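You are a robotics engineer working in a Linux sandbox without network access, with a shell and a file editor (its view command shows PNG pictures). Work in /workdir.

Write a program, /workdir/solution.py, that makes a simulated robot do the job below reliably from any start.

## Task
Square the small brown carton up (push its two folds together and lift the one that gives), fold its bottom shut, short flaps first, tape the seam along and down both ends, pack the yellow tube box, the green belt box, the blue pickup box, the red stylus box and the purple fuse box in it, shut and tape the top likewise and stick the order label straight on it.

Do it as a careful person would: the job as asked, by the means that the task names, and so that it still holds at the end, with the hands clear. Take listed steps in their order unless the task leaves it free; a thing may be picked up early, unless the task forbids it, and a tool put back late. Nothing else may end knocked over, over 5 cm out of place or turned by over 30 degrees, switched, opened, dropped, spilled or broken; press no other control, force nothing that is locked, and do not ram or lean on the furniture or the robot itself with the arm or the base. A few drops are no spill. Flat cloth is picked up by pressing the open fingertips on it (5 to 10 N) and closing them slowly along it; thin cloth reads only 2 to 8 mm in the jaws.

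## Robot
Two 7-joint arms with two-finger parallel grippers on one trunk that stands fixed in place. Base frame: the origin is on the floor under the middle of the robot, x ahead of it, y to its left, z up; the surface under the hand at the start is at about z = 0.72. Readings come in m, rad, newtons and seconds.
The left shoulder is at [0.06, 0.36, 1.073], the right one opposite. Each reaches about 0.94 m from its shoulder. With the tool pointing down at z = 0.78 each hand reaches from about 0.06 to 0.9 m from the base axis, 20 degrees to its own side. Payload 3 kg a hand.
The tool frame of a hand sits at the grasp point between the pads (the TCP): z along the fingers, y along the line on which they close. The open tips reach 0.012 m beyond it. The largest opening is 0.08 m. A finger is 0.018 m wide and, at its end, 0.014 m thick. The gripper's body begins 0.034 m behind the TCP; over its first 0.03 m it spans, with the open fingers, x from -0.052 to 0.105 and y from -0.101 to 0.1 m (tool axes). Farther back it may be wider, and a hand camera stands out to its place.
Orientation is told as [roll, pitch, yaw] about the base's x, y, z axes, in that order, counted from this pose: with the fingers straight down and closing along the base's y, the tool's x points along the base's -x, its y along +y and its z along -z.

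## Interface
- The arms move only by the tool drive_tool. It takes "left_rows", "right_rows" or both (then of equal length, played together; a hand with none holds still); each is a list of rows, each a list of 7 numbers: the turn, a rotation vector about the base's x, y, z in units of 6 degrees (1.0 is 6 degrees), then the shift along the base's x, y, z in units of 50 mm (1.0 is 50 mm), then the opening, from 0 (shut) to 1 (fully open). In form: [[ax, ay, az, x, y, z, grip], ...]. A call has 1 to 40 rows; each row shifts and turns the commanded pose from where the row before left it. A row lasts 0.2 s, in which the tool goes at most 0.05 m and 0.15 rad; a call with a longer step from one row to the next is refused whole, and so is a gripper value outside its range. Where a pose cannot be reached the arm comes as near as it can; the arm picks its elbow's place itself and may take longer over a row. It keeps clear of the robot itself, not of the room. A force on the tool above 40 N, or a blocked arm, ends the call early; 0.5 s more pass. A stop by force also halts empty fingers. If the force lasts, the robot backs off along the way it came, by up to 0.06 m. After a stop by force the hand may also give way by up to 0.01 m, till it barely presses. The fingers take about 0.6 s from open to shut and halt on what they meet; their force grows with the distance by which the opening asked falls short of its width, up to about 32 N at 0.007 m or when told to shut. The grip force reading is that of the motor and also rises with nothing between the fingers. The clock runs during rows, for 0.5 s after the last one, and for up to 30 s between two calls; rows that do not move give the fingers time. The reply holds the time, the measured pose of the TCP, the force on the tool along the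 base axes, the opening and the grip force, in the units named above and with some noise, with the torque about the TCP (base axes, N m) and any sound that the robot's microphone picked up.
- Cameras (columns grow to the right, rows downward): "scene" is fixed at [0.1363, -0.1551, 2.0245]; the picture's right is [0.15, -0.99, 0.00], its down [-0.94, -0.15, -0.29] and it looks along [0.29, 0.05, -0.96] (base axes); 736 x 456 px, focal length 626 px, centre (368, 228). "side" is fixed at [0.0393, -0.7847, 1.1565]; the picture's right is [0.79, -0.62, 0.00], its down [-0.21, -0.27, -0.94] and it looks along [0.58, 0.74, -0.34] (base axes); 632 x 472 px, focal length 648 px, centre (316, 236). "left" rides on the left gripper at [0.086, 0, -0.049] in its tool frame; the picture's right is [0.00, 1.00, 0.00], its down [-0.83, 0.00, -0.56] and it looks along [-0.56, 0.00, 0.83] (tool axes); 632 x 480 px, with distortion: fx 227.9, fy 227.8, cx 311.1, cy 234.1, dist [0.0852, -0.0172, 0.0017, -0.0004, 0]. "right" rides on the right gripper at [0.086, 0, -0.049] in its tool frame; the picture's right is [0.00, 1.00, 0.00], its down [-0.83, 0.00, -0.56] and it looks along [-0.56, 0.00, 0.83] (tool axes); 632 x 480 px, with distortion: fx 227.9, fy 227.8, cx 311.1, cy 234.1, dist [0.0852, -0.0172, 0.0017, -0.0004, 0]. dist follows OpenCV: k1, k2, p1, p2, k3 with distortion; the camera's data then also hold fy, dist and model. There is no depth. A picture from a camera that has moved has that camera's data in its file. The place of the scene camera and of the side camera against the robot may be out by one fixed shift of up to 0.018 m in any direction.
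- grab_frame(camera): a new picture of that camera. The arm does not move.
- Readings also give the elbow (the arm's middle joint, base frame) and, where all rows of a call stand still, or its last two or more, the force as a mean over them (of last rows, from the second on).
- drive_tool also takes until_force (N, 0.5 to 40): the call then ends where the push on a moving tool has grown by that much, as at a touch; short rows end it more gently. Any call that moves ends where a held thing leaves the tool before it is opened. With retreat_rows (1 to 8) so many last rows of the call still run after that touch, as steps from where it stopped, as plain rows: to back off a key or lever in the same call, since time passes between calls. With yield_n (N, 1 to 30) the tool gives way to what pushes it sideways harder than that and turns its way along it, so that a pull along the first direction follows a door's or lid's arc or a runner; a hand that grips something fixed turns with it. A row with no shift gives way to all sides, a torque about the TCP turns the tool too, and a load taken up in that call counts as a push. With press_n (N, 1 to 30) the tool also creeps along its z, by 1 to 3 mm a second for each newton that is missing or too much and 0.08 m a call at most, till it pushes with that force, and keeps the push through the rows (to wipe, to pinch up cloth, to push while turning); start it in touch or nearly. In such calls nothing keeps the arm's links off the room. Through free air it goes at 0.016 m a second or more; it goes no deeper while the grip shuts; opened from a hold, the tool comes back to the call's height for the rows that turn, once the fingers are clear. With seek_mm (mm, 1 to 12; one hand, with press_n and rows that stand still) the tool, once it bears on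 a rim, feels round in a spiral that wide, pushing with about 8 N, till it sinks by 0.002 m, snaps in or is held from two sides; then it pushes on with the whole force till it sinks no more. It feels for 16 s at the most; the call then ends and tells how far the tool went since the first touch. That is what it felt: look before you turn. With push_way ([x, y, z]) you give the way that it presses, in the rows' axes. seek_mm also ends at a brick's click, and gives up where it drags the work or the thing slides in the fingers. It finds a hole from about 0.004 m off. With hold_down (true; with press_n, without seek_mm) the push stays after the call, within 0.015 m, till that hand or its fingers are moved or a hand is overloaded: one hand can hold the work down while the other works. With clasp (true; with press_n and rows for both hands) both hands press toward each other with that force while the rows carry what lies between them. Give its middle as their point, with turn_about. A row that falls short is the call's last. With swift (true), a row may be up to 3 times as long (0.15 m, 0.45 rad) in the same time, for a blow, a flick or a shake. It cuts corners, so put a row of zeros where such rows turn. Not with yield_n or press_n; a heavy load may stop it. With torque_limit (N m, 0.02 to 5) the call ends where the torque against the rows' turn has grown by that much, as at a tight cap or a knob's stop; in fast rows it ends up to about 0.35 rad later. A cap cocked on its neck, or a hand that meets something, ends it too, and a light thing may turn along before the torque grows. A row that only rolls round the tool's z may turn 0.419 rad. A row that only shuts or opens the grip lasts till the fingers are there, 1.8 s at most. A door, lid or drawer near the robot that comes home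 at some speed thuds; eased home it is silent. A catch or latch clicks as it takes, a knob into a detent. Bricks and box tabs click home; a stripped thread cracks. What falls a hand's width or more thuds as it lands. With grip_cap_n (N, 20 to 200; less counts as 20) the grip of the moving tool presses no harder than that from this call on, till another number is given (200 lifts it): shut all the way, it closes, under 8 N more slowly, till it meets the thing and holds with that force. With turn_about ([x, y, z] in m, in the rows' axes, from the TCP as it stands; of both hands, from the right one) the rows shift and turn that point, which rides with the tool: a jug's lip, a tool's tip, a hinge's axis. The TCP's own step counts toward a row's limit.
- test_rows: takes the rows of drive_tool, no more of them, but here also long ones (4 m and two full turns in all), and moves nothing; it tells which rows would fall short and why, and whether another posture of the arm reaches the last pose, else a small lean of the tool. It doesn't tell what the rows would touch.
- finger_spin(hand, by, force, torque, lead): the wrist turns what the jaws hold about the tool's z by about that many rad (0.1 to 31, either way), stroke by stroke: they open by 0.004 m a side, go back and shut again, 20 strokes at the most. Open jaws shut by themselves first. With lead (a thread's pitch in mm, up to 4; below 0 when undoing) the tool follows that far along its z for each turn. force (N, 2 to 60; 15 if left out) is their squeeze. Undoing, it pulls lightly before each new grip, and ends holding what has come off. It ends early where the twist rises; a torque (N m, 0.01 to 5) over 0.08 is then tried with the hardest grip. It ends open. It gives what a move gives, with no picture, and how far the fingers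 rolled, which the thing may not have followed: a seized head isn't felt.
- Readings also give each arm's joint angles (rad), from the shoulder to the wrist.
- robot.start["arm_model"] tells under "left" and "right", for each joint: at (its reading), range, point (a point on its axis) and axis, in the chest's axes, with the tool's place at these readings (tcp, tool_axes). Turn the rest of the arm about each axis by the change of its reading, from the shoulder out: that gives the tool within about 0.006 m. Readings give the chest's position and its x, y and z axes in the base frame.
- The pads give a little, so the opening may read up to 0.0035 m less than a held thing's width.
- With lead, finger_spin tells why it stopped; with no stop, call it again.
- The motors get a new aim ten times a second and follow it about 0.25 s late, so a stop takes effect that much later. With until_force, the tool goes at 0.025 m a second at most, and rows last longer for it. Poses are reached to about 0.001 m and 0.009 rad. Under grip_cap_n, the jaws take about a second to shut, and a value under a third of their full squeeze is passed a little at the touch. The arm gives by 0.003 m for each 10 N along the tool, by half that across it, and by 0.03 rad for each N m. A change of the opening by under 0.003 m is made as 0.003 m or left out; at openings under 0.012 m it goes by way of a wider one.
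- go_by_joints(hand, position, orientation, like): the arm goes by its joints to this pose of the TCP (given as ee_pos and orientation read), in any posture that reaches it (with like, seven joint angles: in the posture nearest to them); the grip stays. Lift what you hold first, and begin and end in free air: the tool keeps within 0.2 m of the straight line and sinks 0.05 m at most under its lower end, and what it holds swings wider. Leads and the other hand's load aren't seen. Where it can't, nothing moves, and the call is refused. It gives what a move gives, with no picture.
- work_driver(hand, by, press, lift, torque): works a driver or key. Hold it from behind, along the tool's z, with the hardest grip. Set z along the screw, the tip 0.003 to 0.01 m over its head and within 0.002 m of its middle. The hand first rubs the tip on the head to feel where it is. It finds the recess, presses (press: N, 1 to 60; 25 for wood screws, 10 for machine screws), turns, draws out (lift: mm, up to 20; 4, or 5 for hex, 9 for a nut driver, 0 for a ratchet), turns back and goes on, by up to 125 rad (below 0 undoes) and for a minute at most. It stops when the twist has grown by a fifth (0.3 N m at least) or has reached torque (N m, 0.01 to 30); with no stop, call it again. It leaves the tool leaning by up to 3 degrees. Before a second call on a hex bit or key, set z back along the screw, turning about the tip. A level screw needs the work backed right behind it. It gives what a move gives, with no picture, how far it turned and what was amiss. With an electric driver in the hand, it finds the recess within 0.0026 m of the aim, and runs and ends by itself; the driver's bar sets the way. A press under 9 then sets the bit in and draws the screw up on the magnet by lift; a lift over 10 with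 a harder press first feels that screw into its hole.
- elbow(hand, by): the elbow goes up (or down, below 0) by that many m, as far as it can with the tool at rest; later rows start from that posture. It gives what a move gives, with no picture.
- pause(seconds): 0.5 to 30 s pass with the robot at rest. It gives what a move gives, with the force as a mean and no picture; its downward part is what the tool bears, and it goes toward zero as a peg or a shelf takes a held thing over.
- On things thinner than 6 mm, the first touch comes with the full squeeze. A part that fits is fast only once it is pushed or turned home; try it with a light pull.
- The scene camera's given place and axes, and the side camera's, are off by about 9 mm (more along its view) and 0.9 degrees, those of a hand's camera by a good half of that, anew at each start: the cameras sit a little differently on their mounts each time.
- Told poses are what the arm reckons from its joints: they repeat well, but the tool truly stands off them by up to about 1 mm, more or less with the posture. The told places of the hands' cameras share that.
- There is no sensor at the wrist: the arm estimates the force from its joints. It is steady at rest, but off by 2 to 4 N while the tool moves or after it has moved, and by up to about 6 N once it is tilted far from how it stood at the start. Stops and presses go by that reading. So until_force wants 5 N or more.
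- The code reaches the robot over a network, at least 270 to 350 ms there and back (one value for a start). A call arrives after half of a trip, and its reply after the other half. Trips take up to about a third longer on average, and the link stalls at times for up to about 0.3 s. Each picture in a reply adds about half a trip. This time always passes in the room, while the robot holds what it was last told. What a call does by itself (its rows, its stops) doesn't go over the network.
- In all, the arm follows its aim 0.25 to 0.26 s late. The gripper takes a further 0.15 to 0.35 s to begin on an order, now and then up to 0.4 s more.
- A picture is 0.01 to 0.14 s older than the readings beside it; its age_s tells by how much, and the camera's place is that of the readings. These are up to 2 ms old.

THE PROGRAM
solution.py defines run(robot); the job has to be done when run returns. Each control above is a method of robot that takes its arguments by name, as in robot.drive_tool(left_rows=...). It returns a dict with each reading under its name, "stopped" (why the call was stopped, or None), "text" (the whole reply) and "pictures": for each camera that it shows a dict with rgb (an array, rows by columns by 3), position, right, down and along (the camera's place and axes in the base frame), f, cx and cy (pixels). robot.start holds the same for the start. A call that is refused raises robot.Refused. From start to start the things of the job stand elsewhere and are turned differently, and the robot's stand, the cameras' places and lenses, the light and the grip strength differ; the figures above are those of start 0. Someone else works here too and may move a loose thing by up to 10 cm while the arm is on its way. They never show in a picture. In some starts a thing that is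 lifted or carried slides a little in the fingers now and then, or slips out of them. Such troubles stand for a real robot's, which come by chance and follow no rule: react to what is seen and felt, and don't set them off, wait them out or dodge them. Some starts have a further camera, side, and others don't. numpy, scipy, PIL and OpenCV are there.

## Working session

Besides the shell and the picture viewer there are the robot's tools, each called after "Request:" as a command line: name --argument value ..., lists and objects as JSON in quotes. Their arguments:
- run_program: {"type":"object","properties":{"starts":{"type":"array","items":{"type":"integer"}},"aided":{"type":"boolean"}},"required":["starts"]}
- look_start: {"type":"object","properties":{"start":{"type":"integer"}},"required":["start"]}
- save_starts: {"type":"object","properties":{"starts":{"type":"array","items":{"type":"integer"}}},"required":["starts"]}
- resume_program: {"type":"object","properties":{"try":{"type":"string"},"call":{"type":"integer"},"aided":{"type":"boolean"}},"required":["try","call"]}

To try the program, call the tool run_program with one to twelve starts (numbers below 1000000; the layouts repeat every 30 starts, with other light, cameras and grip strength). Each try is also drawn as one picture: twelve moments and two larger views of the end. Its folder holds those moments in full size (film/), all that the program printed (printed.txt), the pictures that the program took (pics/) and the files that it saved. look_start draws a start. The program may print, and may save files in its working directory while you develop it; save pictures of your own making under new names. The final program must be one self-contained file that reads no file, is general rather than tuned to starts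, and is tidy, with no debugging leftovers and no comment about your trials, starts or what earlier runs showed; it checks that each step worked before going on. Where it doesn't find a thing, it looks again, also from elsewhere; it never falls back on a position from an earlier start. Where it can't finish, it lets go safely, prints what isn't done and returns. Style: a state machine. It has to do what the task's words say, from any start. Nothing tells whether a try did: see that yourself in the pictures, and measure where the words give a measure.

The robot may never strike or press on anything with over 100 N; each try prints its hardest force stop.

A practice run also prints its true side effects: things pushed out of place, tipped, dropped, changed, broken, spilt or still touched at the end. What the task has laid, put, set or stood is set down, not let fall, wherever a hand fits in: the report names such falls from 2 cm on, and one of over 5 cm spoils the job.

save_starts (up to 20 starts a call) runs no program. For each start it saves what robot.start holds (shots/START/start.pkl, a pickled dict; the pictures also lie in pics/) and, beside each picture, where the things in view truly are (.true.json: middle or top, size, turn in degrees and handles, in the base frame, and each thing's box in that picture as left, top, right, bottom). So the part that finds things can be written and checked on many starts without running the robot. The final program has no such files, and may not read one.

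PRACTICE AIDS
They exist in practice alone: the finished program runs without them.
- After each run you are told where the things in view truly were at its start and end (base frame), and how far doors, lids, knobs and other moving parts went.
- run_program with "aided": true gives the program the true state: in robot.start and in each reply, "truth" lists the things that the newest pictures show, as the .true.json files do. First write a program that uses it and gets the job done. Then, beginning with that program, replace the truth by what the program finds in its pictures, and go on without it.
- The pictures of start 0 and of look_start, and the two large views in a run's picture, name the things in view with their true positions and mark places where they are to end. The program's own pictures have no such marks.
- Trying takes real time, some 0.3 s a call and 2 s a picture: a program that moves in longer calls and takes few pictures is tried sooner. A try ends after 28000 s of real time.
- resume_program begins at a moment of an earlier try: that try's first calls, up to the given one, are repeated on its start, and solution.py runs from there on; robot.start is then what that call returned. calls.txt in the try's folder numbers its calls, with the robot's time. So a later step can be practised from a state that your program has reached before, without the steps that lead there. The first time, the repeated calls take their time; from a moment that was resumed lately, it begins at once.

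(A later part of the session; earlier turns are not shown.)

View /workdir/v/a.png

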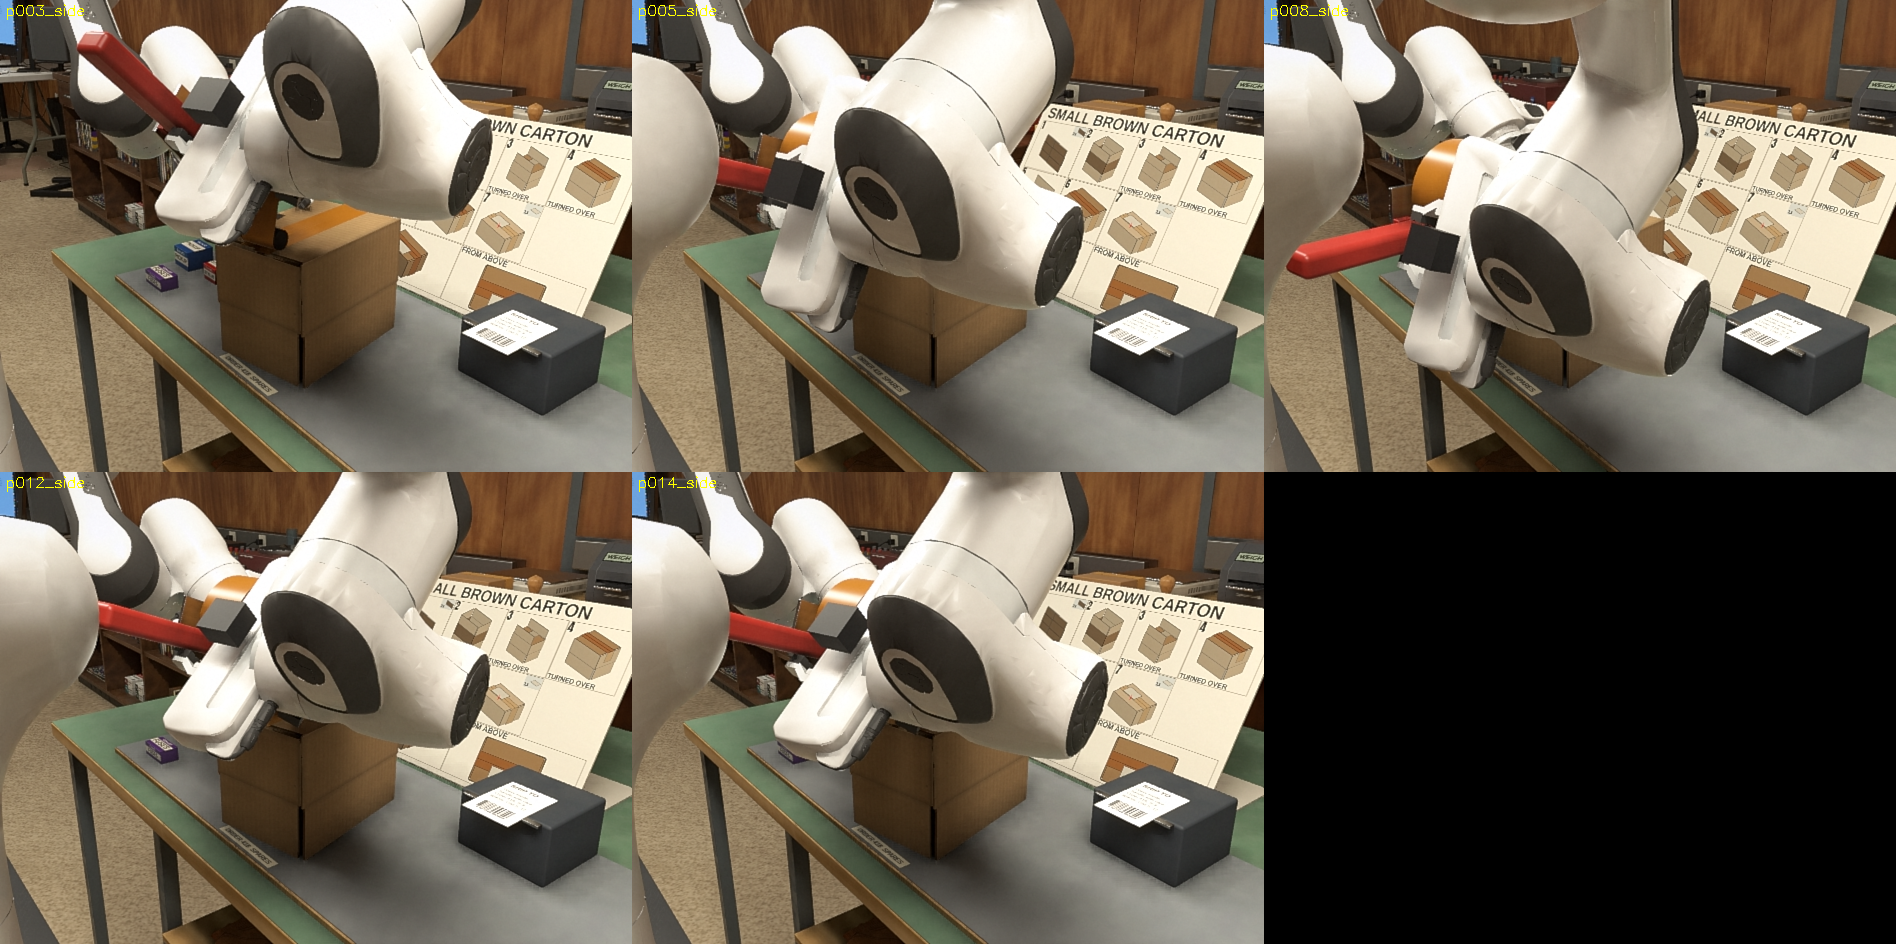

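```bash
cd /workdir; ls; cat dev/lib.py; cat solution.py | tail -60
```

```text
dev
k
pics
runs
shots
solution.py
start0
tools
v
import math, time
import numpy as np, cv2
from scipy.spatial.transform import Rotation as Rot, Slerp
R0=np.diag([-1.,1.,-1.])
X,Y,Z=np.eye(3)
def V(*a): return np.array(a,float)
def unit(v): v=np.asarray(v,float); return v/np.linalg.norm(v)
def rot(axis,deg): return Rot.from_rotvec(unit(axis)*math.radians(deg)).as_matrix()
def ori(roll=0,pitch=0,yaw=0): return Rot.from_euler('xyz',[roll,pitch,yaw],degrees=True).as_matrix()@R0
def axes(z,x):
    z=unit(z); x=unit(np.asarray(x,float)-z*np.dot(x,z)); return np.column_stack([x,np.cross(z,x),z])
def rotvec(R): return Rot.from_matrix(R).as_rotvec()
class Bot:
    def __init__(s,robot):
        s.r=robot; s.last=dict(robot.start); s.p={}; s.R={}; s.g={}; s.n=0; s.q=False
        s.sync()
        for h in ('left','right'):
            w=s.last[h+'_gripper_width']
            s.g[h]=0. if s.last[h+'_grasp_force']>5 else min(1,w/0.08)
    def pos(s,h): return np.array(s.last[h+'_ee_pos'])
    def ori(s,h): return Rot.from_euler('xyz',s.last[h+'_orientation']).as_matrix()@R0
    def sync(s):
        for h in ('left','right'): s.p[h]=s.pos(h); s.R[h]=s.ori(h)
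    def take(s,r,tag=''):
        s.last.update(r); s.n+=1
        extra=[l for l in r['text'].split('\n') if not any(l.startswith(k) for k in ('t:','stops so far','left_','right_','chest','left joints','right joints'))]
        msg=f"[{s.n}] {tag} t={r.get('t')} stop={r['stopped']} {extra if extra else ''}"
        for h in ('left','right'):
            if h+'_ee_pos' in r and (h in tag or 'both' in tag):
                msg+=f"\n     {h[0]} p={r[h+'_ee_pos']} e={np.round((s.pos(h)-s.p[h])*1000,1)} er={np.round(np.degrees(rotvec(s.ori(h)@s.R[h].T)),1)} F={r.get(h+'_mean force',r[h+'_wrist_force'])} T={r[h+'_ft_torque']} w={r[h+'_gripper_width']} gf={r[h+'_grasp_force']}"+(f" q={r[h+'_joint angles']}" if s.q else '')
        print(msg,flush=True)
        return r
    def move(s,left=None,right=None,v=0.2,w=0.7,hold=0,tag='',**kw):
        """waypoint lists [(p,R,g)], None keeps"""
        W={h:([x] if isinstance(x,tuple) else list(x)) for h,x in (('left',left),('right',right)) if x is not None}
        n=max(len(x) for x in W.values()); rows={h:[] for h in W}
        for k in range(n):
            seg={}; m=1
            for h,x in W.items():
                p,R,g=(tuple(x[k])+(None,None))[:3] if k<len(x) else (None,None,None)
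                p=s.p[h] if p is None else np.asarray(p,float); R=s.R[h] if R is None else R; g=s.g[h] if g is None else g
                d=p-s.p[h]; a=rotvec(R@s.R[h].T); seg[h]=(d,a,g)
                m=max(m,math.ceil(np.linalg.norm(d)/((v[k] if isinstance(v,list) else v)*0.2)-1e-6),math.ceil(np.linalg.norm(a)/(w*0.2)-1e-6))
                s.p[h],s.R[h],s.g[h]=p,R,g
            for h,(d,a,g) in seg.items():
                rows[h]+=[[*map(float,np.degrees(a)/6/m),*map(float,d/0.05/m),float(g)]]*m
        for h in W: rows[h]+=[[0,0,0,0,0,0,float(s.g[h])]]*hold
        N=len(next(iter(rows.values())))
        for i in range(0,N,40):
            t0=time.time()
            r=s.r.drive_tool(**{h+'_rows':x[i:i+40] for h,x in rows.items()},**kw)
            s.take(r,f"{tag} {'+'.join(W)} rows={len(rows[list(W)[0]][i:i+40])} real={time.time()-t0:.1f}")
            if r['stopped'] or 'out of reach' in r['text']:
                for h in W: s.p[h]=s.pos(h); s.R[h]=s.ori(h)
                break
        return r
    def joints(s,h,p,R,like=None):
        o=Rot.from_matrix(R@R0.T).as_euler('xyz')
        kw={} if like is None else dict(like=list(map(float,like)))
        r=s.r.go_by_joints(hand=h,position=list(map(float,p)),orientation=list(map(float,o)),**kw)
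        s.p[h]=np.array(p,float); s.R[h]=R
        return s.take(r,'joints '+h)
    def pic(s,cam,name=None):
        r=s.r.grab_frame(camera=cam); s.n+=1
        if 'truth' in r: s.last['truth']=r['truth']
        P=r['pictures'][cam]
        import pickle
        pickle.dump(dict(P,state={k:v for k,v in s.last.items() if k not in('pictures','arm_model')}),open(f'p{s.n:03d}_{cam}.pkl','wb'))
        print(f'[{s.n}] pic {cam} {name or ""}',flush=True)
        return P
    def truth(s,name):
        for t in s.last.get('truth',[]):
            if t['name']==name: return t
    def ang(s):
        T=s.last.get('truth',[]); o=[]
        for t in T:
            n=t['name']
            if n=='small brown carton': o.insert(0,f"C{t['centre']} yaw{t['yaw']} tilt{t['tilt']}")
            elif 'now' in t: o.append(''.join(w[0] for w in n.split()[3:])+f"={t['now']:.0f}")
        print('     A',' '.join(sorted(o)))
    def theta(s):
        for t in s.last.get('truth',[]):
            if t['name'].endswith(('right wall','left wall')): return t['now']
            if t['name'].endswith('back wall'): return 180-t['now']
    def show(s,*keys):
        for t in s.last.get('truth',[]):
            if any(k in t['name'] for k in keys):
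                print('     T',{k:v for k,v in t.items() if k not in ('box','moves','shut_open','handles')})
CAM_P=V(0.086,0,-0.049); CAM_A=V(-0.5635,0,0.8261); CAM_D=V(-0.8261,0,-0.5635)
def view(target,along,down,dist):
    """tool pose whose camera looks at target"""
    a=unit(along); d=unit(np.asarray(down,float)-a*np.dot(down,a))
    Cw=np.column_stack([np.cross(d,a),d,a]); Ct=np.column_stack([np.cross(CAM_D,CAM_A),CAM_D,CAM_A])
    R=Rot.from_matrix(Cw@Ct.T).as_matrix()
    return np.asarray(target)-a*dist-R@CAM_P,R
def gunpose(roller,phi,e):
    tz=V(math.cos(math.radians(phi)),math.sin(math.radians(phi)),0); t=np.cross(Z,tz); e=math.radians(e)
    u=t*math.cos(e)+Z*math.sin(e); n=-t*math.sin(e)+Z*math.cos(e)
    return roller+0.179*u+0.0345*n-0.015*tz, axes(tz,u)
def clasp(c,psi,gap,tau=30,g=0.2):
    out=[]
    for s in (1,-1):
        R=rot(Y,psi)@rot(X,-s*(90-tau))@ori(yaw=90*s)
        out.append((c+V(0,s*(0.1035+gap),0)-R@V(0.009,0,0.012),R,g))
    return out
def both(b,W,**kw): return b.move(left=[w[0] for w in W],right=[w[1] for w in W],tag='both',**kw)
def azim(a): a=math.radians(a); return V(math.cos(a),math.sin(a),0)
def hand(cam,tilt=0):
    a=math.radians(tilt); return axes(-Z*math.cos(a)-cam*math.sin(a),cam*math.cos(a)-Z*math.sin(a))
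def sc(a): a=math.radians(a); return math.sin(a),math.cos(a)
def tip(p,R,g=None,x=0,y=0): return (p-R@V(x,y,0.012),R,g)
def fold_short(b,c,phi,H0,end,skew=5,peak=120):
    L=azim(phi); t=np.cross(Z,L); e=azim(phi-skew); inw=-end*np.cross(Z,e)
    H=V(c[0],c[1],H0)+end*0.102*t+0.03*e; R=hand(e,-12)
    at=lambda d,h: tip(H+inw*d+Z*h,R,0)
    def arc(a):
        s,k=sc(a)
        if a<=90: return at(0.068*s-0.006,0.068*k+0.002-np.interp(a,[0,40,70],[0.003,0.003,0]))
        return at(0.048*s+0.014,0.048*k+0.002)
    A=[15,30,45,60,75,90,105,peak]
    b.move(left=[at(-0.006,0.1),at(-0.006,0.078),arc(0)]+[arc(a) for a in A],v=[0.2,0.1,0.03]+[0.09]*len(A),hold=3,tag='left'); b.ang()
    b.move(left=[arc(105),arc(90),at(0.058,0.03),at(0.058,0.1)],v=[0.1,0.1,0.15,0.2],tag='left'); b.ang()
def cpose(b,near=110):
    T=b.truth('small brown carton'); phi=T['yaw']+90; L=azim(phi); t=np.cross(Z,L); th=b.theta(); sk=90-th
    c=V(*T['centre'])+0.069*L-t*0.069*math.tan(math.radians(sk)); print('     pose',np.round(c,4),phi,sk); return c,phi,sk
def fold_long(b,c,phi,H0,skew=3):
    L=azim(phi); t=np.cross(Z,L); C=V(c[0],c[1],H0); sk=math.tan(math.radians(skew))
    R=hand(L,12); P=C+0.028*(L-t*sk)
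    H=C+Z*0.004-0.069*L-t*0.045
    pre=lambda a: np.interp(a,[0,20,45,70],[0.0055,0.005,0.003,0])
    def arc(a):
        s,k=sc(a); RR=hand(-L,np.interp(a,[0,45],[22,42]))
        if a<=48: return tip(H+L*0.069*s+Z*(0.069*k-pre(a)),RR,0,x=-0.002)
        return tip(H+L*(0.058*s-0.002*k)+Z*(0.058*k+0.002*s-pre(a)),RR,0,x=0.009)
    p,RR,_=arc(0)
    b.move(left=[tip(P+Z*0.1,R,1),tip(P+Z*0.035,R),tip(P+Z*0.001,R,x=0.009)],right=[(p-L*0.05+Z*0.05,RR,0),(p+Z*0.03,RR),(p+Z*0.014,RR)],v=[0.2,0.15,0.08],hold=1,tag='both'); b.ang()
    b.move(right=arc(0),v=0.03,hold=1,tag='both'); b.ang()
    for A in ((8,15),(30,45),(60,)):
        b.move(right=[arc(a) for a in A],v=0.07,tag='both'); b.ang()
    b.move(left=[tip(P+Z*0.04+L*0.005,R,1),tip(P+Z*0.1+L*0.03,R,1)],tag='both'); b.ang()
    b.move(right=[arc(a) for a in (75,88)],v=0.07,tag='both'); b.ang()
    R2=hand(t,10); H=C+Z*0.004+0.069*L+t*0.075
    def arc2(a):
        s,k=sc(a); return tip(H-L*0.069*s+Z*(0.069*k+0.002*s-pre(a)),R2,0,x=0.009)
    b.move(left=[(arc2(0)[0]+Z*0.04,R2,0),(arc2(0)[0]+Z*0.014,R2,0)],v=[0.2,0.1],w=0.75,tag='both'); b.ang()
    b.move(left=[arc2(a) for a in (0,8,15,30,45)],v=[0.03]+[0.08]*4,tag='both'); b.ang()
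    b.move(left=[arc2(a) for a in (60,75,90)],v=0.08,tag='both'); b.ang()
    b.move(left=(b.p['left']-Z*0.004,),v=0.03,hold=2,tag='both'); b.ang()
    b.move(right=[(b.p['right']+Z*0.02-L*0.02,),(b.p['right']+Z*0.08-L*0.15,)],tag='both'); b.ang()
def gun0(roller,phi,e):
    p,R=gunpose(roller,phi,e); return p,R@rot(Z,180)
def both(b,W,**kw): return b.move(left=[w[0] for w in W],right=[w[1] for w in W],tag='both',**kw)
def azim(a): a=math.radians(a); return V(math.cos(a),math.sin(a),0)
def hand(cam,tilt=0):
    a=math.radians(tilt); return axes(-Z*math.cos(a)-cam*math.sin(a),cam*math.cos(a)-Z*math.sin(a))
def sc(a): a=math.radians(a); return math.sin(a),math.cos(a)
def tip(p,R,g=None,x=0,y=0): return (p-R@V(x,y,0.012),R,g)
def fold_short(b,c,phi,H0,end,skew=5,peak=120):
    L=azim(phi); t=np.cross(Z,L); e=azim(phi-skew); inw=-end*np.cross(Z,e)
    H=V(c[0],c[1],H0)+end*0.102*t+0.03*e; R=hand(e,-12)
    at=lambda d,h: tip(H+inw*d+Z*h,R,0)
    def arc(a):
        s,k=sc(a)
        if a<=90: return at(0.068*s-0.006,0.068*k+0.002-np.interp(a,[0,40,70],[0.003,0.003,0]))
        return at(0.048*s+0.014,0.048*k+0.002)
    A=[15,30,45,60,75,90,105,peak]
    b.move(left=[at(-0.006,0.1),at(-0.006,0.078),arc(0)]+[arc(a) for a in A],v=[0.2,0.1,0.03]+[0.09]*len(A),hold=3,tag='left'); b.ang()
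    b.move(left=[arc(105),arc(90),at(0.058,0.03),at(0.058,0.1)],v=[0.1,0.1,0.15,0.2],tag='left'); b.ang()
def cpose(b,near=110):
    T=b.truth('small brown carton'); phi=T['yaw']+90; L=azim(phi); t=np.cross(Z,L); th=b.theta(); sk=90-th
    c=V(*T['centre'])+0.069*L-t*0.069*math.tan(math.radians(sk)); print('     pose',np.round(c,4),phi,sk); return c,phi,sk
def fold_long(b,c,phi,H0,skew=3):
    L=azim(phi); t=np.cross(Z,L); C=V(c[0],c[1],H0); sk=math.tan(math.radians(skew))
    R=hand(L,12); P=C+0.028*(L-t*sk)
    H=C+Z*0.004-0.069*L-t*0.045
    pre=lambda a: np.interp(a,[0,20,45,70],[0.0055,0.005,0.003,0])
    def arc(a):
        s,k=sc(a); RR=hand(-L,np.interp(a,[0,45],[22,42]))
        if a<=48: return tip(H+L*0.069*s+Z*(0.069*k-pre(a)),RR,0,x=-0.002)
        return tip(H+L*(0.058*s-0.002*k)+Z*(0.058*k+0.002*s-pre(a)),RR,0,x=0.009)
    p,RR,_=arc(0)
    b.move(left=[tip(P+Z*0.1,R,1),tip(P+Z*0.035,R),tip(P+Z*0.001,R,x=0.009)],right=[(p-L*0.05+Z*0.05,RR,0),(p+Z*0.03,RR),(p+Z*0.014,RR)],v=[0.2,0.15,0.08],hold=1,tag='both'); b.ang()
    b.move(right=arc(0),v=0.03,hold=1,tag='both'); b.ang()
    for A in ((8,15),(30,45),(60,)):
        b.move(right=[arc(a) for a in A],v=0.07,tag='both'); b.ang()
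    b.move(left=[tip(P+Z*0.04+L*0.005,R,1),tip(P+Z*0.1+L*0.03,R,1)],tag='both'); b.ang()
    b.move(right=[arc(a) for a in (75,88)],v=0.07,tag='both'); b.ang()
    R2=hand(t,10); H=C+Z*0.004+0.069*L+t*0.075
    def arc2(a):
        s,k=sc(a); return tip(H-L*0.069*s+Z*(0.069*k+0.002*s-pre(a)),R2,0,x=0.009)
    b.move(left=[(arc2(0)[0]+Z*0.04,R2,0),(arc2(0)[0]+Z*0.014,R2,0)],v=[0.2,0.1],w=0.75,tag='both'); b.ang()
    b.move(left=[arc2(a) for a in (0,8,15,30,45)],v=[0.03]+[0.08]*4,tag='both'); b.ang()
    b.move(left=[arc2(a) for a in (60,75,90)],v=0.08,tag='both'); b.ang()
    b.move(left=(b.p['left']-Z*0.004,),v=0.03,hold=2,tag='both'); b.ang()
    b.move(right=[(b.p['right']+Z*0.02-L*0.02,),(b.p['right']+Z*0.08-L*0.15,)],tag='both'); b.ang()
def gun0(roller,phi,e):
    p,R=gunpose(roller,phi,e); return p,R@rot(Z,180)
def run(robot):
    b=Bot(robot); b.g['left']=1; b.g['right']=0; b.q=True
    phi=104; c=V(0.5142,-0.177,0.887); L=azim(phi); t=np.cross(Z,L)
    G=lambda s,z,e: gun0(c+t*s+Z*z,phi,e)
    R=hand(L,45); P=c+0.052*L
    b.move(left=[tip(P+L*0.06+Z*0.06,R,1,x=0.009),tip(P+Z*0.01,R,1,x=0.009),tip(P-Z*0.008,R,1,x=0.009)],v=[0.2,0.1,0.03],tag='both'); b.ang()
    b.move(right=[G(0.05,0.009,65),G(0.095,0.009,45)],v=0.1,tag='both'); b.ang(); b.pic('side')
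    b.move(right=[G(0.104,0.009,40),G(0.111,0.003,35),G(0.111,-0.008,30)],v=0.06,tag='both'); b.ang(); b.pic('side')
    b.move(right=[G(0.108,-0.025,28)],v=0.05,hold=2,tag='both'); b.ang()
    b.move(right=[G(0.105,-0.055,28)],v=0.05,hold=2,tag='both'); b.ang(); b.pic('side')
    for e in (40,48,55):
        b.move(right=[G(0.108+max(0,e-48)*0.0004,-0.055,e)],v=0.08,hold=2,tag='both'); b.ang()
    b.pic('side')
    b.move(right=[G(0.135,-0.055,55)],v=0.05,hold=2,tag='both'); b.pic('side')
```

```bash
cd /workdir; cat dev/kin.py; cat dev/cam.py; cat dev/body.py; cat tools/m.py; ls runs; cat runs/032_start0/calls.txt | tail -30
```

```text
import pickle, sys
sys.path.insert(0,'/workdir/dev')
from lib import *
AM=pickle.load(open('/workdir/shots/0/start.pkl','rb'))['arm_model']
CH=V(0,0,1.0731)
def rodr(a,t):
    K=np.array([[0,-a[2],a[1]],[a[2],0,-a[0]],[-a[1],a[0],0]]); return np.eye(3)+math.sin(t)*K+(1-math.cos(t))*K@K
class Arm:
    def __init__(s,h):
        m=AM[h]; s.h=h; s.at=np.array(m['at']); s.P=np.array(m['point'])+CH; s.A=np.array([unit(a) for a in m['axis']])
        s.tcp=np.array(m['tcp'])+CH; s.R=Rot.from_matrix(np.array(m['tool_axes']).T).as_matrix(); s.rng=np.array(m['range'])
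    def fk(s,q):
        R=np.eye(3); t=np.zeros(3); P=[];A=[]
        for i in range(7):
            P.append(R@s.P[i]+t); A.append(R@s.A[i])
            Ri=rodr(s.A[i],q[i]-s.at[i]); t=t+R@(s.P[i]-Ri@s.P[i]); R=R@Ri
        return R@s.tcp+t,R@s.R,np.array(P),np.array(A)
    def ik(s,p,R,q,it=60,k=0.06):
        q=np.array(q,float); mid=s.rng.mean(1); half=(s.rng[:,1]-s.rng[:,0])/2
        for n in range(it):
            pc,Rc,P,A=s.fk(q); e=np.r_[p-pc,0.3*rotvec(R@Rc.T)]
            J=np.vstack([np.cross(A,pc-P).T,0.3*A.T])
            Ji=J.T@np.linalg.inv(J@J.T+4e-4*np.eye(6))
            u=(q-mid)/half; g=-(u**7)*4-0.1*u
            N=np.linalg.svd(J)[2][-1]
            dq=Ji@e+N*np.clip((N@g)*k,-0.03,0.03)*(n<it-4)
            dq*=min(1,0.15/(np.abs(dq).max()+1e-9))
            q=np.clip(q+dq,s.rng[:,0],s.rng[:,1])
        pc,Rc,P,A=s.fk(q)
        return q,np.linalg.norm(p-pc)+0.3*np.linalg.norm(rotvec(R@Rc.T))
    def margin(s,q): 
        m=np.minimum(q-s.rng[:,0],s.rng[:,1]-q); return m.min(),int(m.argmin())+1
    def path(s,W,q=None,it=14):
        q=s.at.copy() if q is None else q; out=[]
        p0,R0_,_,_=s.fk(q)
        for p,R in W:
            a=rotvec(R@R0_.T); n=max(1,math.ceil(max(np.linalg.norm(p-p0)/0.06,np.linalg.norm(a)/0.3))); worst=0; wm=(9,0)
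            for k in range(1,n+1):
                q,e=s.ik(p0+(p-p0)*k/n,Rot.from_rotvec(a*k/n).as_matrix()@R0_,q,it); worst=max(worst,e); wm=min(wm,s.margin(q))
            out.append((q,worst,wm)); p0,R0_=p,R
        return out
ARM={h:Arm(h) for h in ('left','right')}
def rep(h,W,q=None):
    o=ARM[h].path(W,q)
    for (p,R),(q,e,m) in zip(W,o):
        print(h[0],np.round(p,3),'z',np.round(R[:,2],2),'x',np.round(R[:,0],2),'err %.3f marg %.2f j%d'%(e,*m),'q',np.round(q,2))
    return o[-1][0]
import json,pickle,glob,cv2,numpy as np
def load(f):
    if f.endswith('.pkl'): return pickle.load(open(f,'rb'))
    P=json.load(open(f[:-4]+'.json')); P['rgb']=cv2.imread(f)[...,::-1].copy(); return P
def pk(run,n): return load(glob.glob(f'/workdir/runs/{run}*/p{n:03d}_*.pkl')[0])
def KD(P): return np.array([[P['f'],0,P['cx']],[0,P.get('fy',P['f']),P['cy']],[0,0,1.]]),np.array(P.get('dist',[0]*5),float)
def Rc(P): return np.array([P['right'],P['down'],P['along']],float)
def proj(P,X):
    K,D=KD(P); c=(np.asarray(X,float).reshape(-1,3)-P['position'])@Rc(P).T
    x,y=c[:,0]/c[:,2],c[:,1]/c[:,2]; r=x*x+y*y; k=1+D[0]*r+D[1]*r*r+D[4]*r**3
    u=x*k+2*D[2]*x*y+D[3]*(r+2*x*x); v=y*k+D[2]*(r+2*y*y)+2*D[3]*x*y
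    o=np.c_[u*K[0,0]+K[0,2],v*K[1,1]+K[1,2]]; o[(c[:,2]<0.005)|(r>4)]=-1e4; return o
def ray(P,uv):
    K,D=KD(P); n=cv2.undistortPoints(np.asarray(uv,float).reshape(-1,1,2),K,D).reshape(-1,2)
    return np.c_[n,np.ones(len(n))]@Rc(P)
def onz(P,uv,z):
    d=ray(P,uv); p=np.array(P['position']); return p+d*((z-p[2])/d[:,2])[:,None]
def ortho(P,x0,x1,y0,y1,z,res=0.0005,grid=0.01):
    xs=np.arange(x1,x0,-res); ys=np.arange(y1,y0,-res); G=np.stack(np.broadcast_arrays(xs[:,None],ys[None,:],z),-1)
    uv=proj(P,G.reshape(-1,3)).reshape(len(xs),len(ys),2).astype(np.float32)
    im=cv2.remap(P['rgb'][...,::-1].copy(),uv[...,0],uv[...,1],cv2.INTER_CUBIC)
    if grid:
        o=im.copy()
        for x in np.arange(np.ceil(x0/grid)*grid,x1,grid):
            r=int(round((x1-x)/res)); cv2.line(o,(0,r),(len(ys),r),(255,255,0),1); cv2.putText(im,'%.2f'%x,(0,r),0,0.35,(255,255,255),1); cv2.putText(o,'%.2f'%x,(0,r),0,0.35,(255,255,255),1)
        for k,y in enumerate(np.arange(np.ceil(y0/grid)*grid,y1,grid)):
            c=int(round((y1-y)/res)); cv2.line(o,(c,0),(c,len(xs)),(255,255,0),1)
            for q in (im,o): cv2.putText(q,'%.2f'%y,(c-14,10+10*(k%2)),0,0.35,(255,255,255),1)
        im=cv2.addWeighted(im,0.75,o,0.25,0)
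    return im
def hcat(ims,out='/workdir/v/a.png'):
    h=max(i.shape[0] for i in ims); cv2.imwrite(out,np.hstack([np.pad(i,((0,h-i.shape[0]),(0,4),(0,0))) for i in ims]))
from kin import *
import itertools
def boxpts(c,h,R=np.eye(3),n=0.012):
    g=[np.linspace(-a,a,max(2,int(2*a/n)+1)) for a in h]; P=np.array(list(itertools.product(*g)))
    e=(np.abs(np.abs(P)-h)<1e-9).sum(1); return P[e>=1]@R.T+c, e[e>=1]
def cyl(c,a,r,L,n=0.012):
    a=unit(a); u=unit(np.cross(a,[0.3,0.5,0.8])); v=np.cross(a,u)
    return np.array([c+a*s+r*(u*math.cos(t)+v*math.sin(t)) for s in np.linspace(-L/2,L/2,max(2,int(L/n)+1)) for t in np.linspace(0,6.283,int(6.283*r/n)+1)])
CR=np.column_stack([-CAM_D,Y,CAM_A]); 
PARTS={'body':(V(0,0,-0.05),V(0.021,0.101,0.016),np.eye(3)),'body2':(V(0,0,-0.084),V(0.029,0.102,0.018),np.eye(3)),'grip':(V(0,0,-0.122),V(0.04,0.088,0.017),np.eye(3)),'block':(V(-0.041,0,-0.062),V(0.011,0.02,0.024),np.eye(3)),
 'cam':(CAM_P-CAM_A*0.013,V(0.012,0.014,0.012),CR),'stalk':(V(0.06,0,-0.085),V(0.04,0.005,0.005),rot(Y,-38))}
HAND={k:boxpts(*v) for k,v in PARTS.items()}
def parts(h,p,R,g,q=None,edges=False):
    o={k:(P[e>=2] if edges else P)@R.T+p for k,(P,e) in HAND.items()}
    o['fing']=np.vstack([boxpts(V(0,s*(0.04*g+0.007),-0.011),V(0.009,0.007,0.023))[0] for s in(1,-1)])@R.T+p
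    o['l7']=cyl(V(0,0,-0.128),Z,0.044,0.055,0.02 if edges else 0.012)@R.T+p
    o['l6']=cyl(V(0,0,-0.21),Z,0.046,0.11,0.03 if edges else 0.012)@R.T+p
    if q is not None:
        _,_,P,A=ARM[h].fk(q); c=P[5]+A[5]*np.dot(p-P[5],A[5])
        o['j6']=cyl(c,A[5],0.055,0.12,0.03 if edges else 0.015)
        o['l5']=cyl(c-A[4]*0.17*np.sign(np.dot(A[4],c-P[3])),A[4],0.06,0.34,0.03)
    return o
def sdbox(P,c,h,R=np.eye(3)):
    d=np.abs((P-c)@R)-h; return np.linalg.norm(np.maximum(d,0),axis=1)+np.minimum(d.max(1),0)

def world(B):
    B=V(B[0],B[1],0); I=np.eye(3)
    return {'board':(B+V(0,0,0.72),V(0.165,0.39,0.01),I),'table':(B+V(0.2,0,0.70),V(0.41,0.6,0.02),I),
      'feeder':(B+V(0.101,-0.208,0.7675),V(0.059,0.06,0.0375),I),'label':(B+V(0.063,-0.208,0.805),V(0.045,0.03,0.001),I),
      'boxesL':(B+V(0,0.33,0.75),V(0.17,0.085,0.02),I),'boxesB':(B+V(0.16,0.1,0.75),V(0.06,0.24,0.02),I),
      'gun':(B+V(0,-0.335,0.759),V(0.154,0.063,0.029),I),
      'leaflet':(B+V(0.273,0,0.852),V(0.003,0.21,0.16),rot(Y,35))}
def clear(h,p,R,g,obs,q=None,skip=()):
    o=[]
    for k,P in parts(h,p,R,g,q).items():
        for n,b in obs.items():
            if (k,n) not in skip: o.append((sdbox(P,*b).min(),k,n))
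    return sorted(o)
def fmt(o,n=2): return ' '.join('%s/%s %.0f'%(k,m,d*1000) for d,k,m in o[:n])
import sys,glob,cv2,pickle,numpy as np
# usage: m.py run cols scale [call numbers, suffix :x0,y0,x1,y1 crops]
run=sorted(glob.glob(f'/workdir/runs/{sys.argv[1]}*'))[0]; cols=int(sys.argv[2]); sc=float(sys.argv[3])
ims=[]
ids=sys.argv[4:] or [f.split('/')[-1][1:4] for f in sorted(glob.glob(run+'/p*.pkl'))]
for a in ids:
    a,_,crop=a.partition(':')
    for f in sorted(glob.glob(f'{run}/p{int(a):03d}_*.pkl')):
        i=pickle.load(open(f,'rb'))['rgb'][...,::-1].copy()
        if 'left' in f[-10:] or 'right' in f[-10:]: i=i[::-1,::-1].copy()
        if crop: x0,y0,x1,y1=map(int,crop.split(',')); i=i[y0:y1,x0:x1].copy()
        if sc!=1: i=cv2.resize(i,None,fx=sc,fy=sc,interpolation=cv2.INTER_AREA if sc<1 else cv2.INTER_CUBIC)
        cv2.putText(i,f.split('/')[-1][:-4],(5,15),0,0.5,(0,255,255),1); ims.append(i)
h=max(i.shape[0] for i in ims); w=max(i.shape[1] for i in ims); rows=(len(ims)+cols-1)//cols
M=np.zeros((rows*h,cols*w,3),np.uint8)
for k,i in enumerate(ims): M[(k//cols)*h:(k//cols)*h+i.shape[0],(k%cols)*w:(k%cols)*w+i.shape[1]]=i
cv2.imwrite('/workdir/v/a.png',M)
003_start0
004_start0
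005_start0
006_start0
007_start0
008_start0
009_start0
010_start0
011_start0
012_start0
013_start0
014_start0
015_start0
016_start0
017_start0
018_start0
019_start0
020_start0
021_start0
022_start0
023_start1
023_start2
024_start0
025_start0
026_start0
027_start0
028_start0
029_start0
030_start0
031_start0
032_start0
47 120.8 s drive_tool
48 123.5 s drive_tool
49 123.8 s grab_frame
50 131.6 s drive_tool
51 131.9 s grab_frame
52 132.4 s grab_frame
53 134.6 s drive_tool
54 136.5 s drive_tool
55 138.3 s drive_tool
56 140.2 s drive_tool
57 142.2 s drive_tool
58 144.2 s drive_tool
59 148.1 s drive_tool
60 148.4 s grab_frame
61 148.9 s grab_frame
62 151.3 s drive_tool
63 154.4 s drive_tool
64 157.8 s drive_tool
65 158.2 s grab_frame
66 160.8 s drive_tool
67 161.1 s grab_frame
68 163.1 s drive_tool
69 165.2 s drive_tool
70 165.5 s grab_frame
71 167.6 s drive_tool
72 169.2 s drive_tool
73 170.9 s drive_tool
74 171.2 s grab_frame
75 173.2 s drive_tool
76 173.6 s grab_frame
```

```bash
cd /workdir; ls runs/032_start0 runs/032_start0/film | head -60; cat runs/032_start0/printed.txt | cut -c1-330; ./k tools/m.py 032 3 0.8; ls pics start0 start0/pics
```

```text
runs/032_start0:
calls.txt
film
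film.png
p003_side.pkl
p005_side.pkl
p008_side.pkl
p012_side.pkl
p014_side.pkl
pics
printed.txt
solution.py

runs/032_start0/film:
00_140s.png
01_140s.png
02_148s.png
03_148s.png
04_148s.png
05_158s.png
06_158s.png
07_168s.png
08_168s.png
09_168s.png
10_174s.png
11_174s.png
[1] both left rows=11 real=29.8 t=154.4 stop=None 
     l p=[0.5016, -0.1258, 0.901] e=[ 0.5 -1.3  7.2] er=[-0.3 -0.2 -0.3] F=[0.7, -0.3, 14.6] T=[-0.33, 0.29, 0.23] w=0.08 gf=0.0 q=[-0.086, 0.735, 0.892, 2.208, -0.065, -0.173, -0.78]
     r p=[0.5514, -0.1835, 1.0778] e=[-0.2 -0.3 -0.1] er=[-0.1  0.1  0. ] F=[1.4, 4.9, 10.9] T=[-0.03, 0.43, 0.17] w=0.0218 gf=31.8 q=[0.117, 0.255, -0.213, 2.117, 1.367, 1.838, -2.396]
     A C[0.528, -0.246, 0.841] yaw14.0 tilt90 bbf=90 bw=92 fbf=90 lbf=90 ltf=-0 lw=88 rbf=90
[2] both right rows=13 real=35.3 t=157.8 stop=None ['heard: rip, rip, rip']
     l p=[0.5017, -0.1258, 0.901] e=[ 0.6 -1.3  7.2] er=[-0.4 -0.2 -0.4] F=[0.7, -0.7, 13.8] T=[-0.3, 0.2, 0.17] w=0.08 gf=0.1 q=[-0.087, 0.735, 0.892, 2.21, -0.065, -0.175, -0.78]
     r p=[0.3261, -0.2393, 1.0422] e=[-0.4 -0.  -4.8] er=[ 0.3 -0.7  0.1] F=[0.5, 4.4, -0.4] T=[0.18, -0.15, 0.25] w=0.0226 gf=32.1 q=[-0.002, -0.22, -0.316, 2.791, 1.059, 1.806, -3.421]
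     A C[0.528, -0.246, 0.841] yaw14.0 tilt90 bbf=90 bw=92 fbf=90 lbf=90 ltf=-0 lw=88 rbf=90
[3] pic side 
[4] both right rows=8 real=24.9 t=160.8 stop=None 
     l p=[0.5016, -0.1255, 0.901] e=[ 0.5 -1.   7.2] er=[-0.3 -0.2 -0.2] F=[0.3, 0.7, 15.3] T=[-0.34, 0.14, 0.25] w=0.08 gf=0.0 q=[-0.087, 0.735, 0.892, 2.21, -0.065, -0.175, -0.778]
     r p=[0.2758, -0.2516, 0.9943] e=[-0.6  0.1 -4.1] er=[ 0.8 -2.  -0.1] F=[0.6, 6.1, 3.6] T=[0.25, -0.95, 0.19] w=0.0241 gf=32.0 q=[0.771, -0.478, -1.262, 2.941, 0.77, 1.484, -3.662]
     A C[0.528, -0.246, 0.841] yaw14.0 tilt90 bbf=90 bw=92 fbf=90 lbf=90 ltf=-0 lw=88 rbf=90
[5] pic side 
[6] both right rows=5 real=18.4 t=163.1 stop=None ['heard: rip']
     l p=[0.5015, -0.1258, 0.901] e=[ 0.4 -1.3  7.2] er=[-0.3 -0.2 -0.4] F=[0.97, 0.24, 15.34] T=[-0.2, 0.2, 0.23] w=0.08 gf=0.1 q=[-0.087, 0.735, 0.892, 2.21, -0.065, -0.175, -0.778]
     r p=[0.2741, -0.252, 0.9719] e=[-1.3 -0.  -4.6] er=[ 0.7 -2.3  0.1] F=[0.83, 4.05, 4.89] T=[0.49, -1.24, 0.38] w=0.0261 gf=32.4 q=[0.967, -0.593, -1.51, 2.944, 0.653, 1.347, -3.669]
     A C[0.528, -0.246, 0.841] yaw14.0 tilt90 bbf=90 bw=92 fbf=90 ftf=1 lbf=90 ltf=-0 lw=88 rbf=90
[7] both right rows=6 real=20.4 t=165.2 stop=None ['heard: rip']
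     l p=[0.5015, -0.1258, 0.901] e=[ 0.4 -1.3  7.2] er=[-0.3 -0.2 -0.4] F=[0.59, 0.33, 15.62] T=[-0.17, 0.15, 0.28] w=0.08 gf=0.0 q=[-0.087, 0.735, 0.892, 2.21, -0.065, -0.175, -0.778]
     r p=[0.2768, -0.2509, 0.9419] e=[-1.5  0.4 -4.6] er=[ 0.9 -3.1  0.1] F=[-0.77, 4.93, 5.27] T=[0.68, -1.61, 0.23] w=0.0303 gf=32.1 q=[1.161, -0.688, -1.749, 2.922, 0.555, 1.23, -3.683]
     A C[0.528, -0.246, 0.841] yaw14.0 tilt90 bbf=90 bw=92 fbf=90 ftf=1 lbf=90 ltf=-0 lw=88 rbf=90
[8] pic side 
[9] both right rows=5 real=20.8 t=167.6 stop=None 
     l p=[0.5015, -0.1257, 0.901] e=[ 0.4 -1.2  7.2] er=[-0.3 -0.2 -0.4] F=[0.13, 0.32, 16.25] T=[-0.19, 0.09, 0.29] w=0.08 gf=0.2 q=[-0.087, 0.735, 0.892, 2.21, -0.065, -0.175, -0.778]
     r p=[0.2999, -0.2451, 0.9702] e=[-1.6  0.4 -3.3] er=[ 1.2 -3.4 -0.1] F=[-0.67, 5.68, 6.62] T=[0.74, -1.66, 0.37] w=0.0316 gf=32.0 q=[1.117, -0.719, -1.62, 2.894, 0.618, 1.243, -3.402]
     A C[0.528, -0.246, 0.841] yaw14.0 tilt90 bbf=90 bw=92 fbf=90 ftf=1 lbf=90 ltf=-0 lw=88 rbf=90
[10] both right rows=4 real=16.8 t=169.2 stop=None ['heard: rip']
     l p=[0.5014, -0.1257, 0.901] e=[ 0.3 -1.2  7.2] er=[-0.3 -0.2 -0.4] F=[0.06, 0.08, 14.19] T=[-0.29, 0.05, 0.3] w=0.08 gf=0.0 q=[-0.087, 0.735, 0.892, 2.21, -0.065, -0.175, -0.778]
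     r p=[0.3197, -0.2401, 0.9852] e=[-2.   0.4 -2.9] er=[ 1.2 -4.  -0.1] F=[-1.11, 5.84, 9.52] T=[0.79, -1.98, 0.27] w=0.0329 gf=32.1 q=[1.145, -0.705, -1.569, 2.852, 0.684, 1.258, -3.252]
     A C[0.528, -0.246, 0.841] yaw14.0 tilt90 bbf=90 bw=92 fbf=90 ftf=1 lbf=90 ltf=-0 lw=88 rbf=90
[11] both right rows=4 real=15.1 t=170.9 stop=None ['heard: rip']
     l p=[0.5014, -0.1256, 0.901] e=[ 0.3 -1.1  7.2] er=[-0.3 -0.2 -0.4] F=[0.35, 0.71, 14.63] T=[-0.39, 0.13, 0.22] w=0.08 gf=0.0 q=[-0.087, 0.735, 0.892, 2.21, -0.065, -0.175, -0.778]
     r p=[0.3366, -0.2359, 0.9965] e=[-1.5  0.5 -1.9] er=[ 1.5 -4.8 -0.4] F=[-2.02, 5.41, 13.56] T=[0.83, -2.51, 0.0] w=0.0343 gf=31.9 q=[1.18, -0.689, -1.543, 2.812, 0.737, 1.271, -3.131]
     A C[0.528, -0.246, 0.841] yaw14.0 tilt90 bbf=90 bw=92 fbf=90 ftf=1 lbf=90 ltf=-0 lw=88 rbf=90
[12] pic side 
[13] both right rows=5 real=20.6 t=173.2 stop=None ['heard: rip']
     l p=[0.5014, -0.1258, 0.901] e=[ 0.3 -1.3  7.2] er=[-0.3 -0.2 -0.4] F=[0.3, 0.08, 14.68] T=[-0.33, 0.13, 0.24] w=0.08 gf=0.1 q=[-0.087, 0.735, 0.892, 2.21, -0.065, -0.175, -0.778]
     r p=[0.3145, -0.2424, 0.9958] e=[-0.1 -0.2 -2.6] er=[ 1.3 -4.9 -0.6] F=[2.42, 4.17, 11.42] T=[0.88, -2.65, 0.12] w=0.0343 gf=32.4 q=[1.052, -0.682, -1.484, 2.873, 0.707, 1.292, -3.138]
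[14] pic side 
pics:

start0:
pics

start0/pics:
000_left.json
000_left.png
000_right.json
000_right.png
000_scene.json
000_scene.png
000_side.json
000_side.png
```

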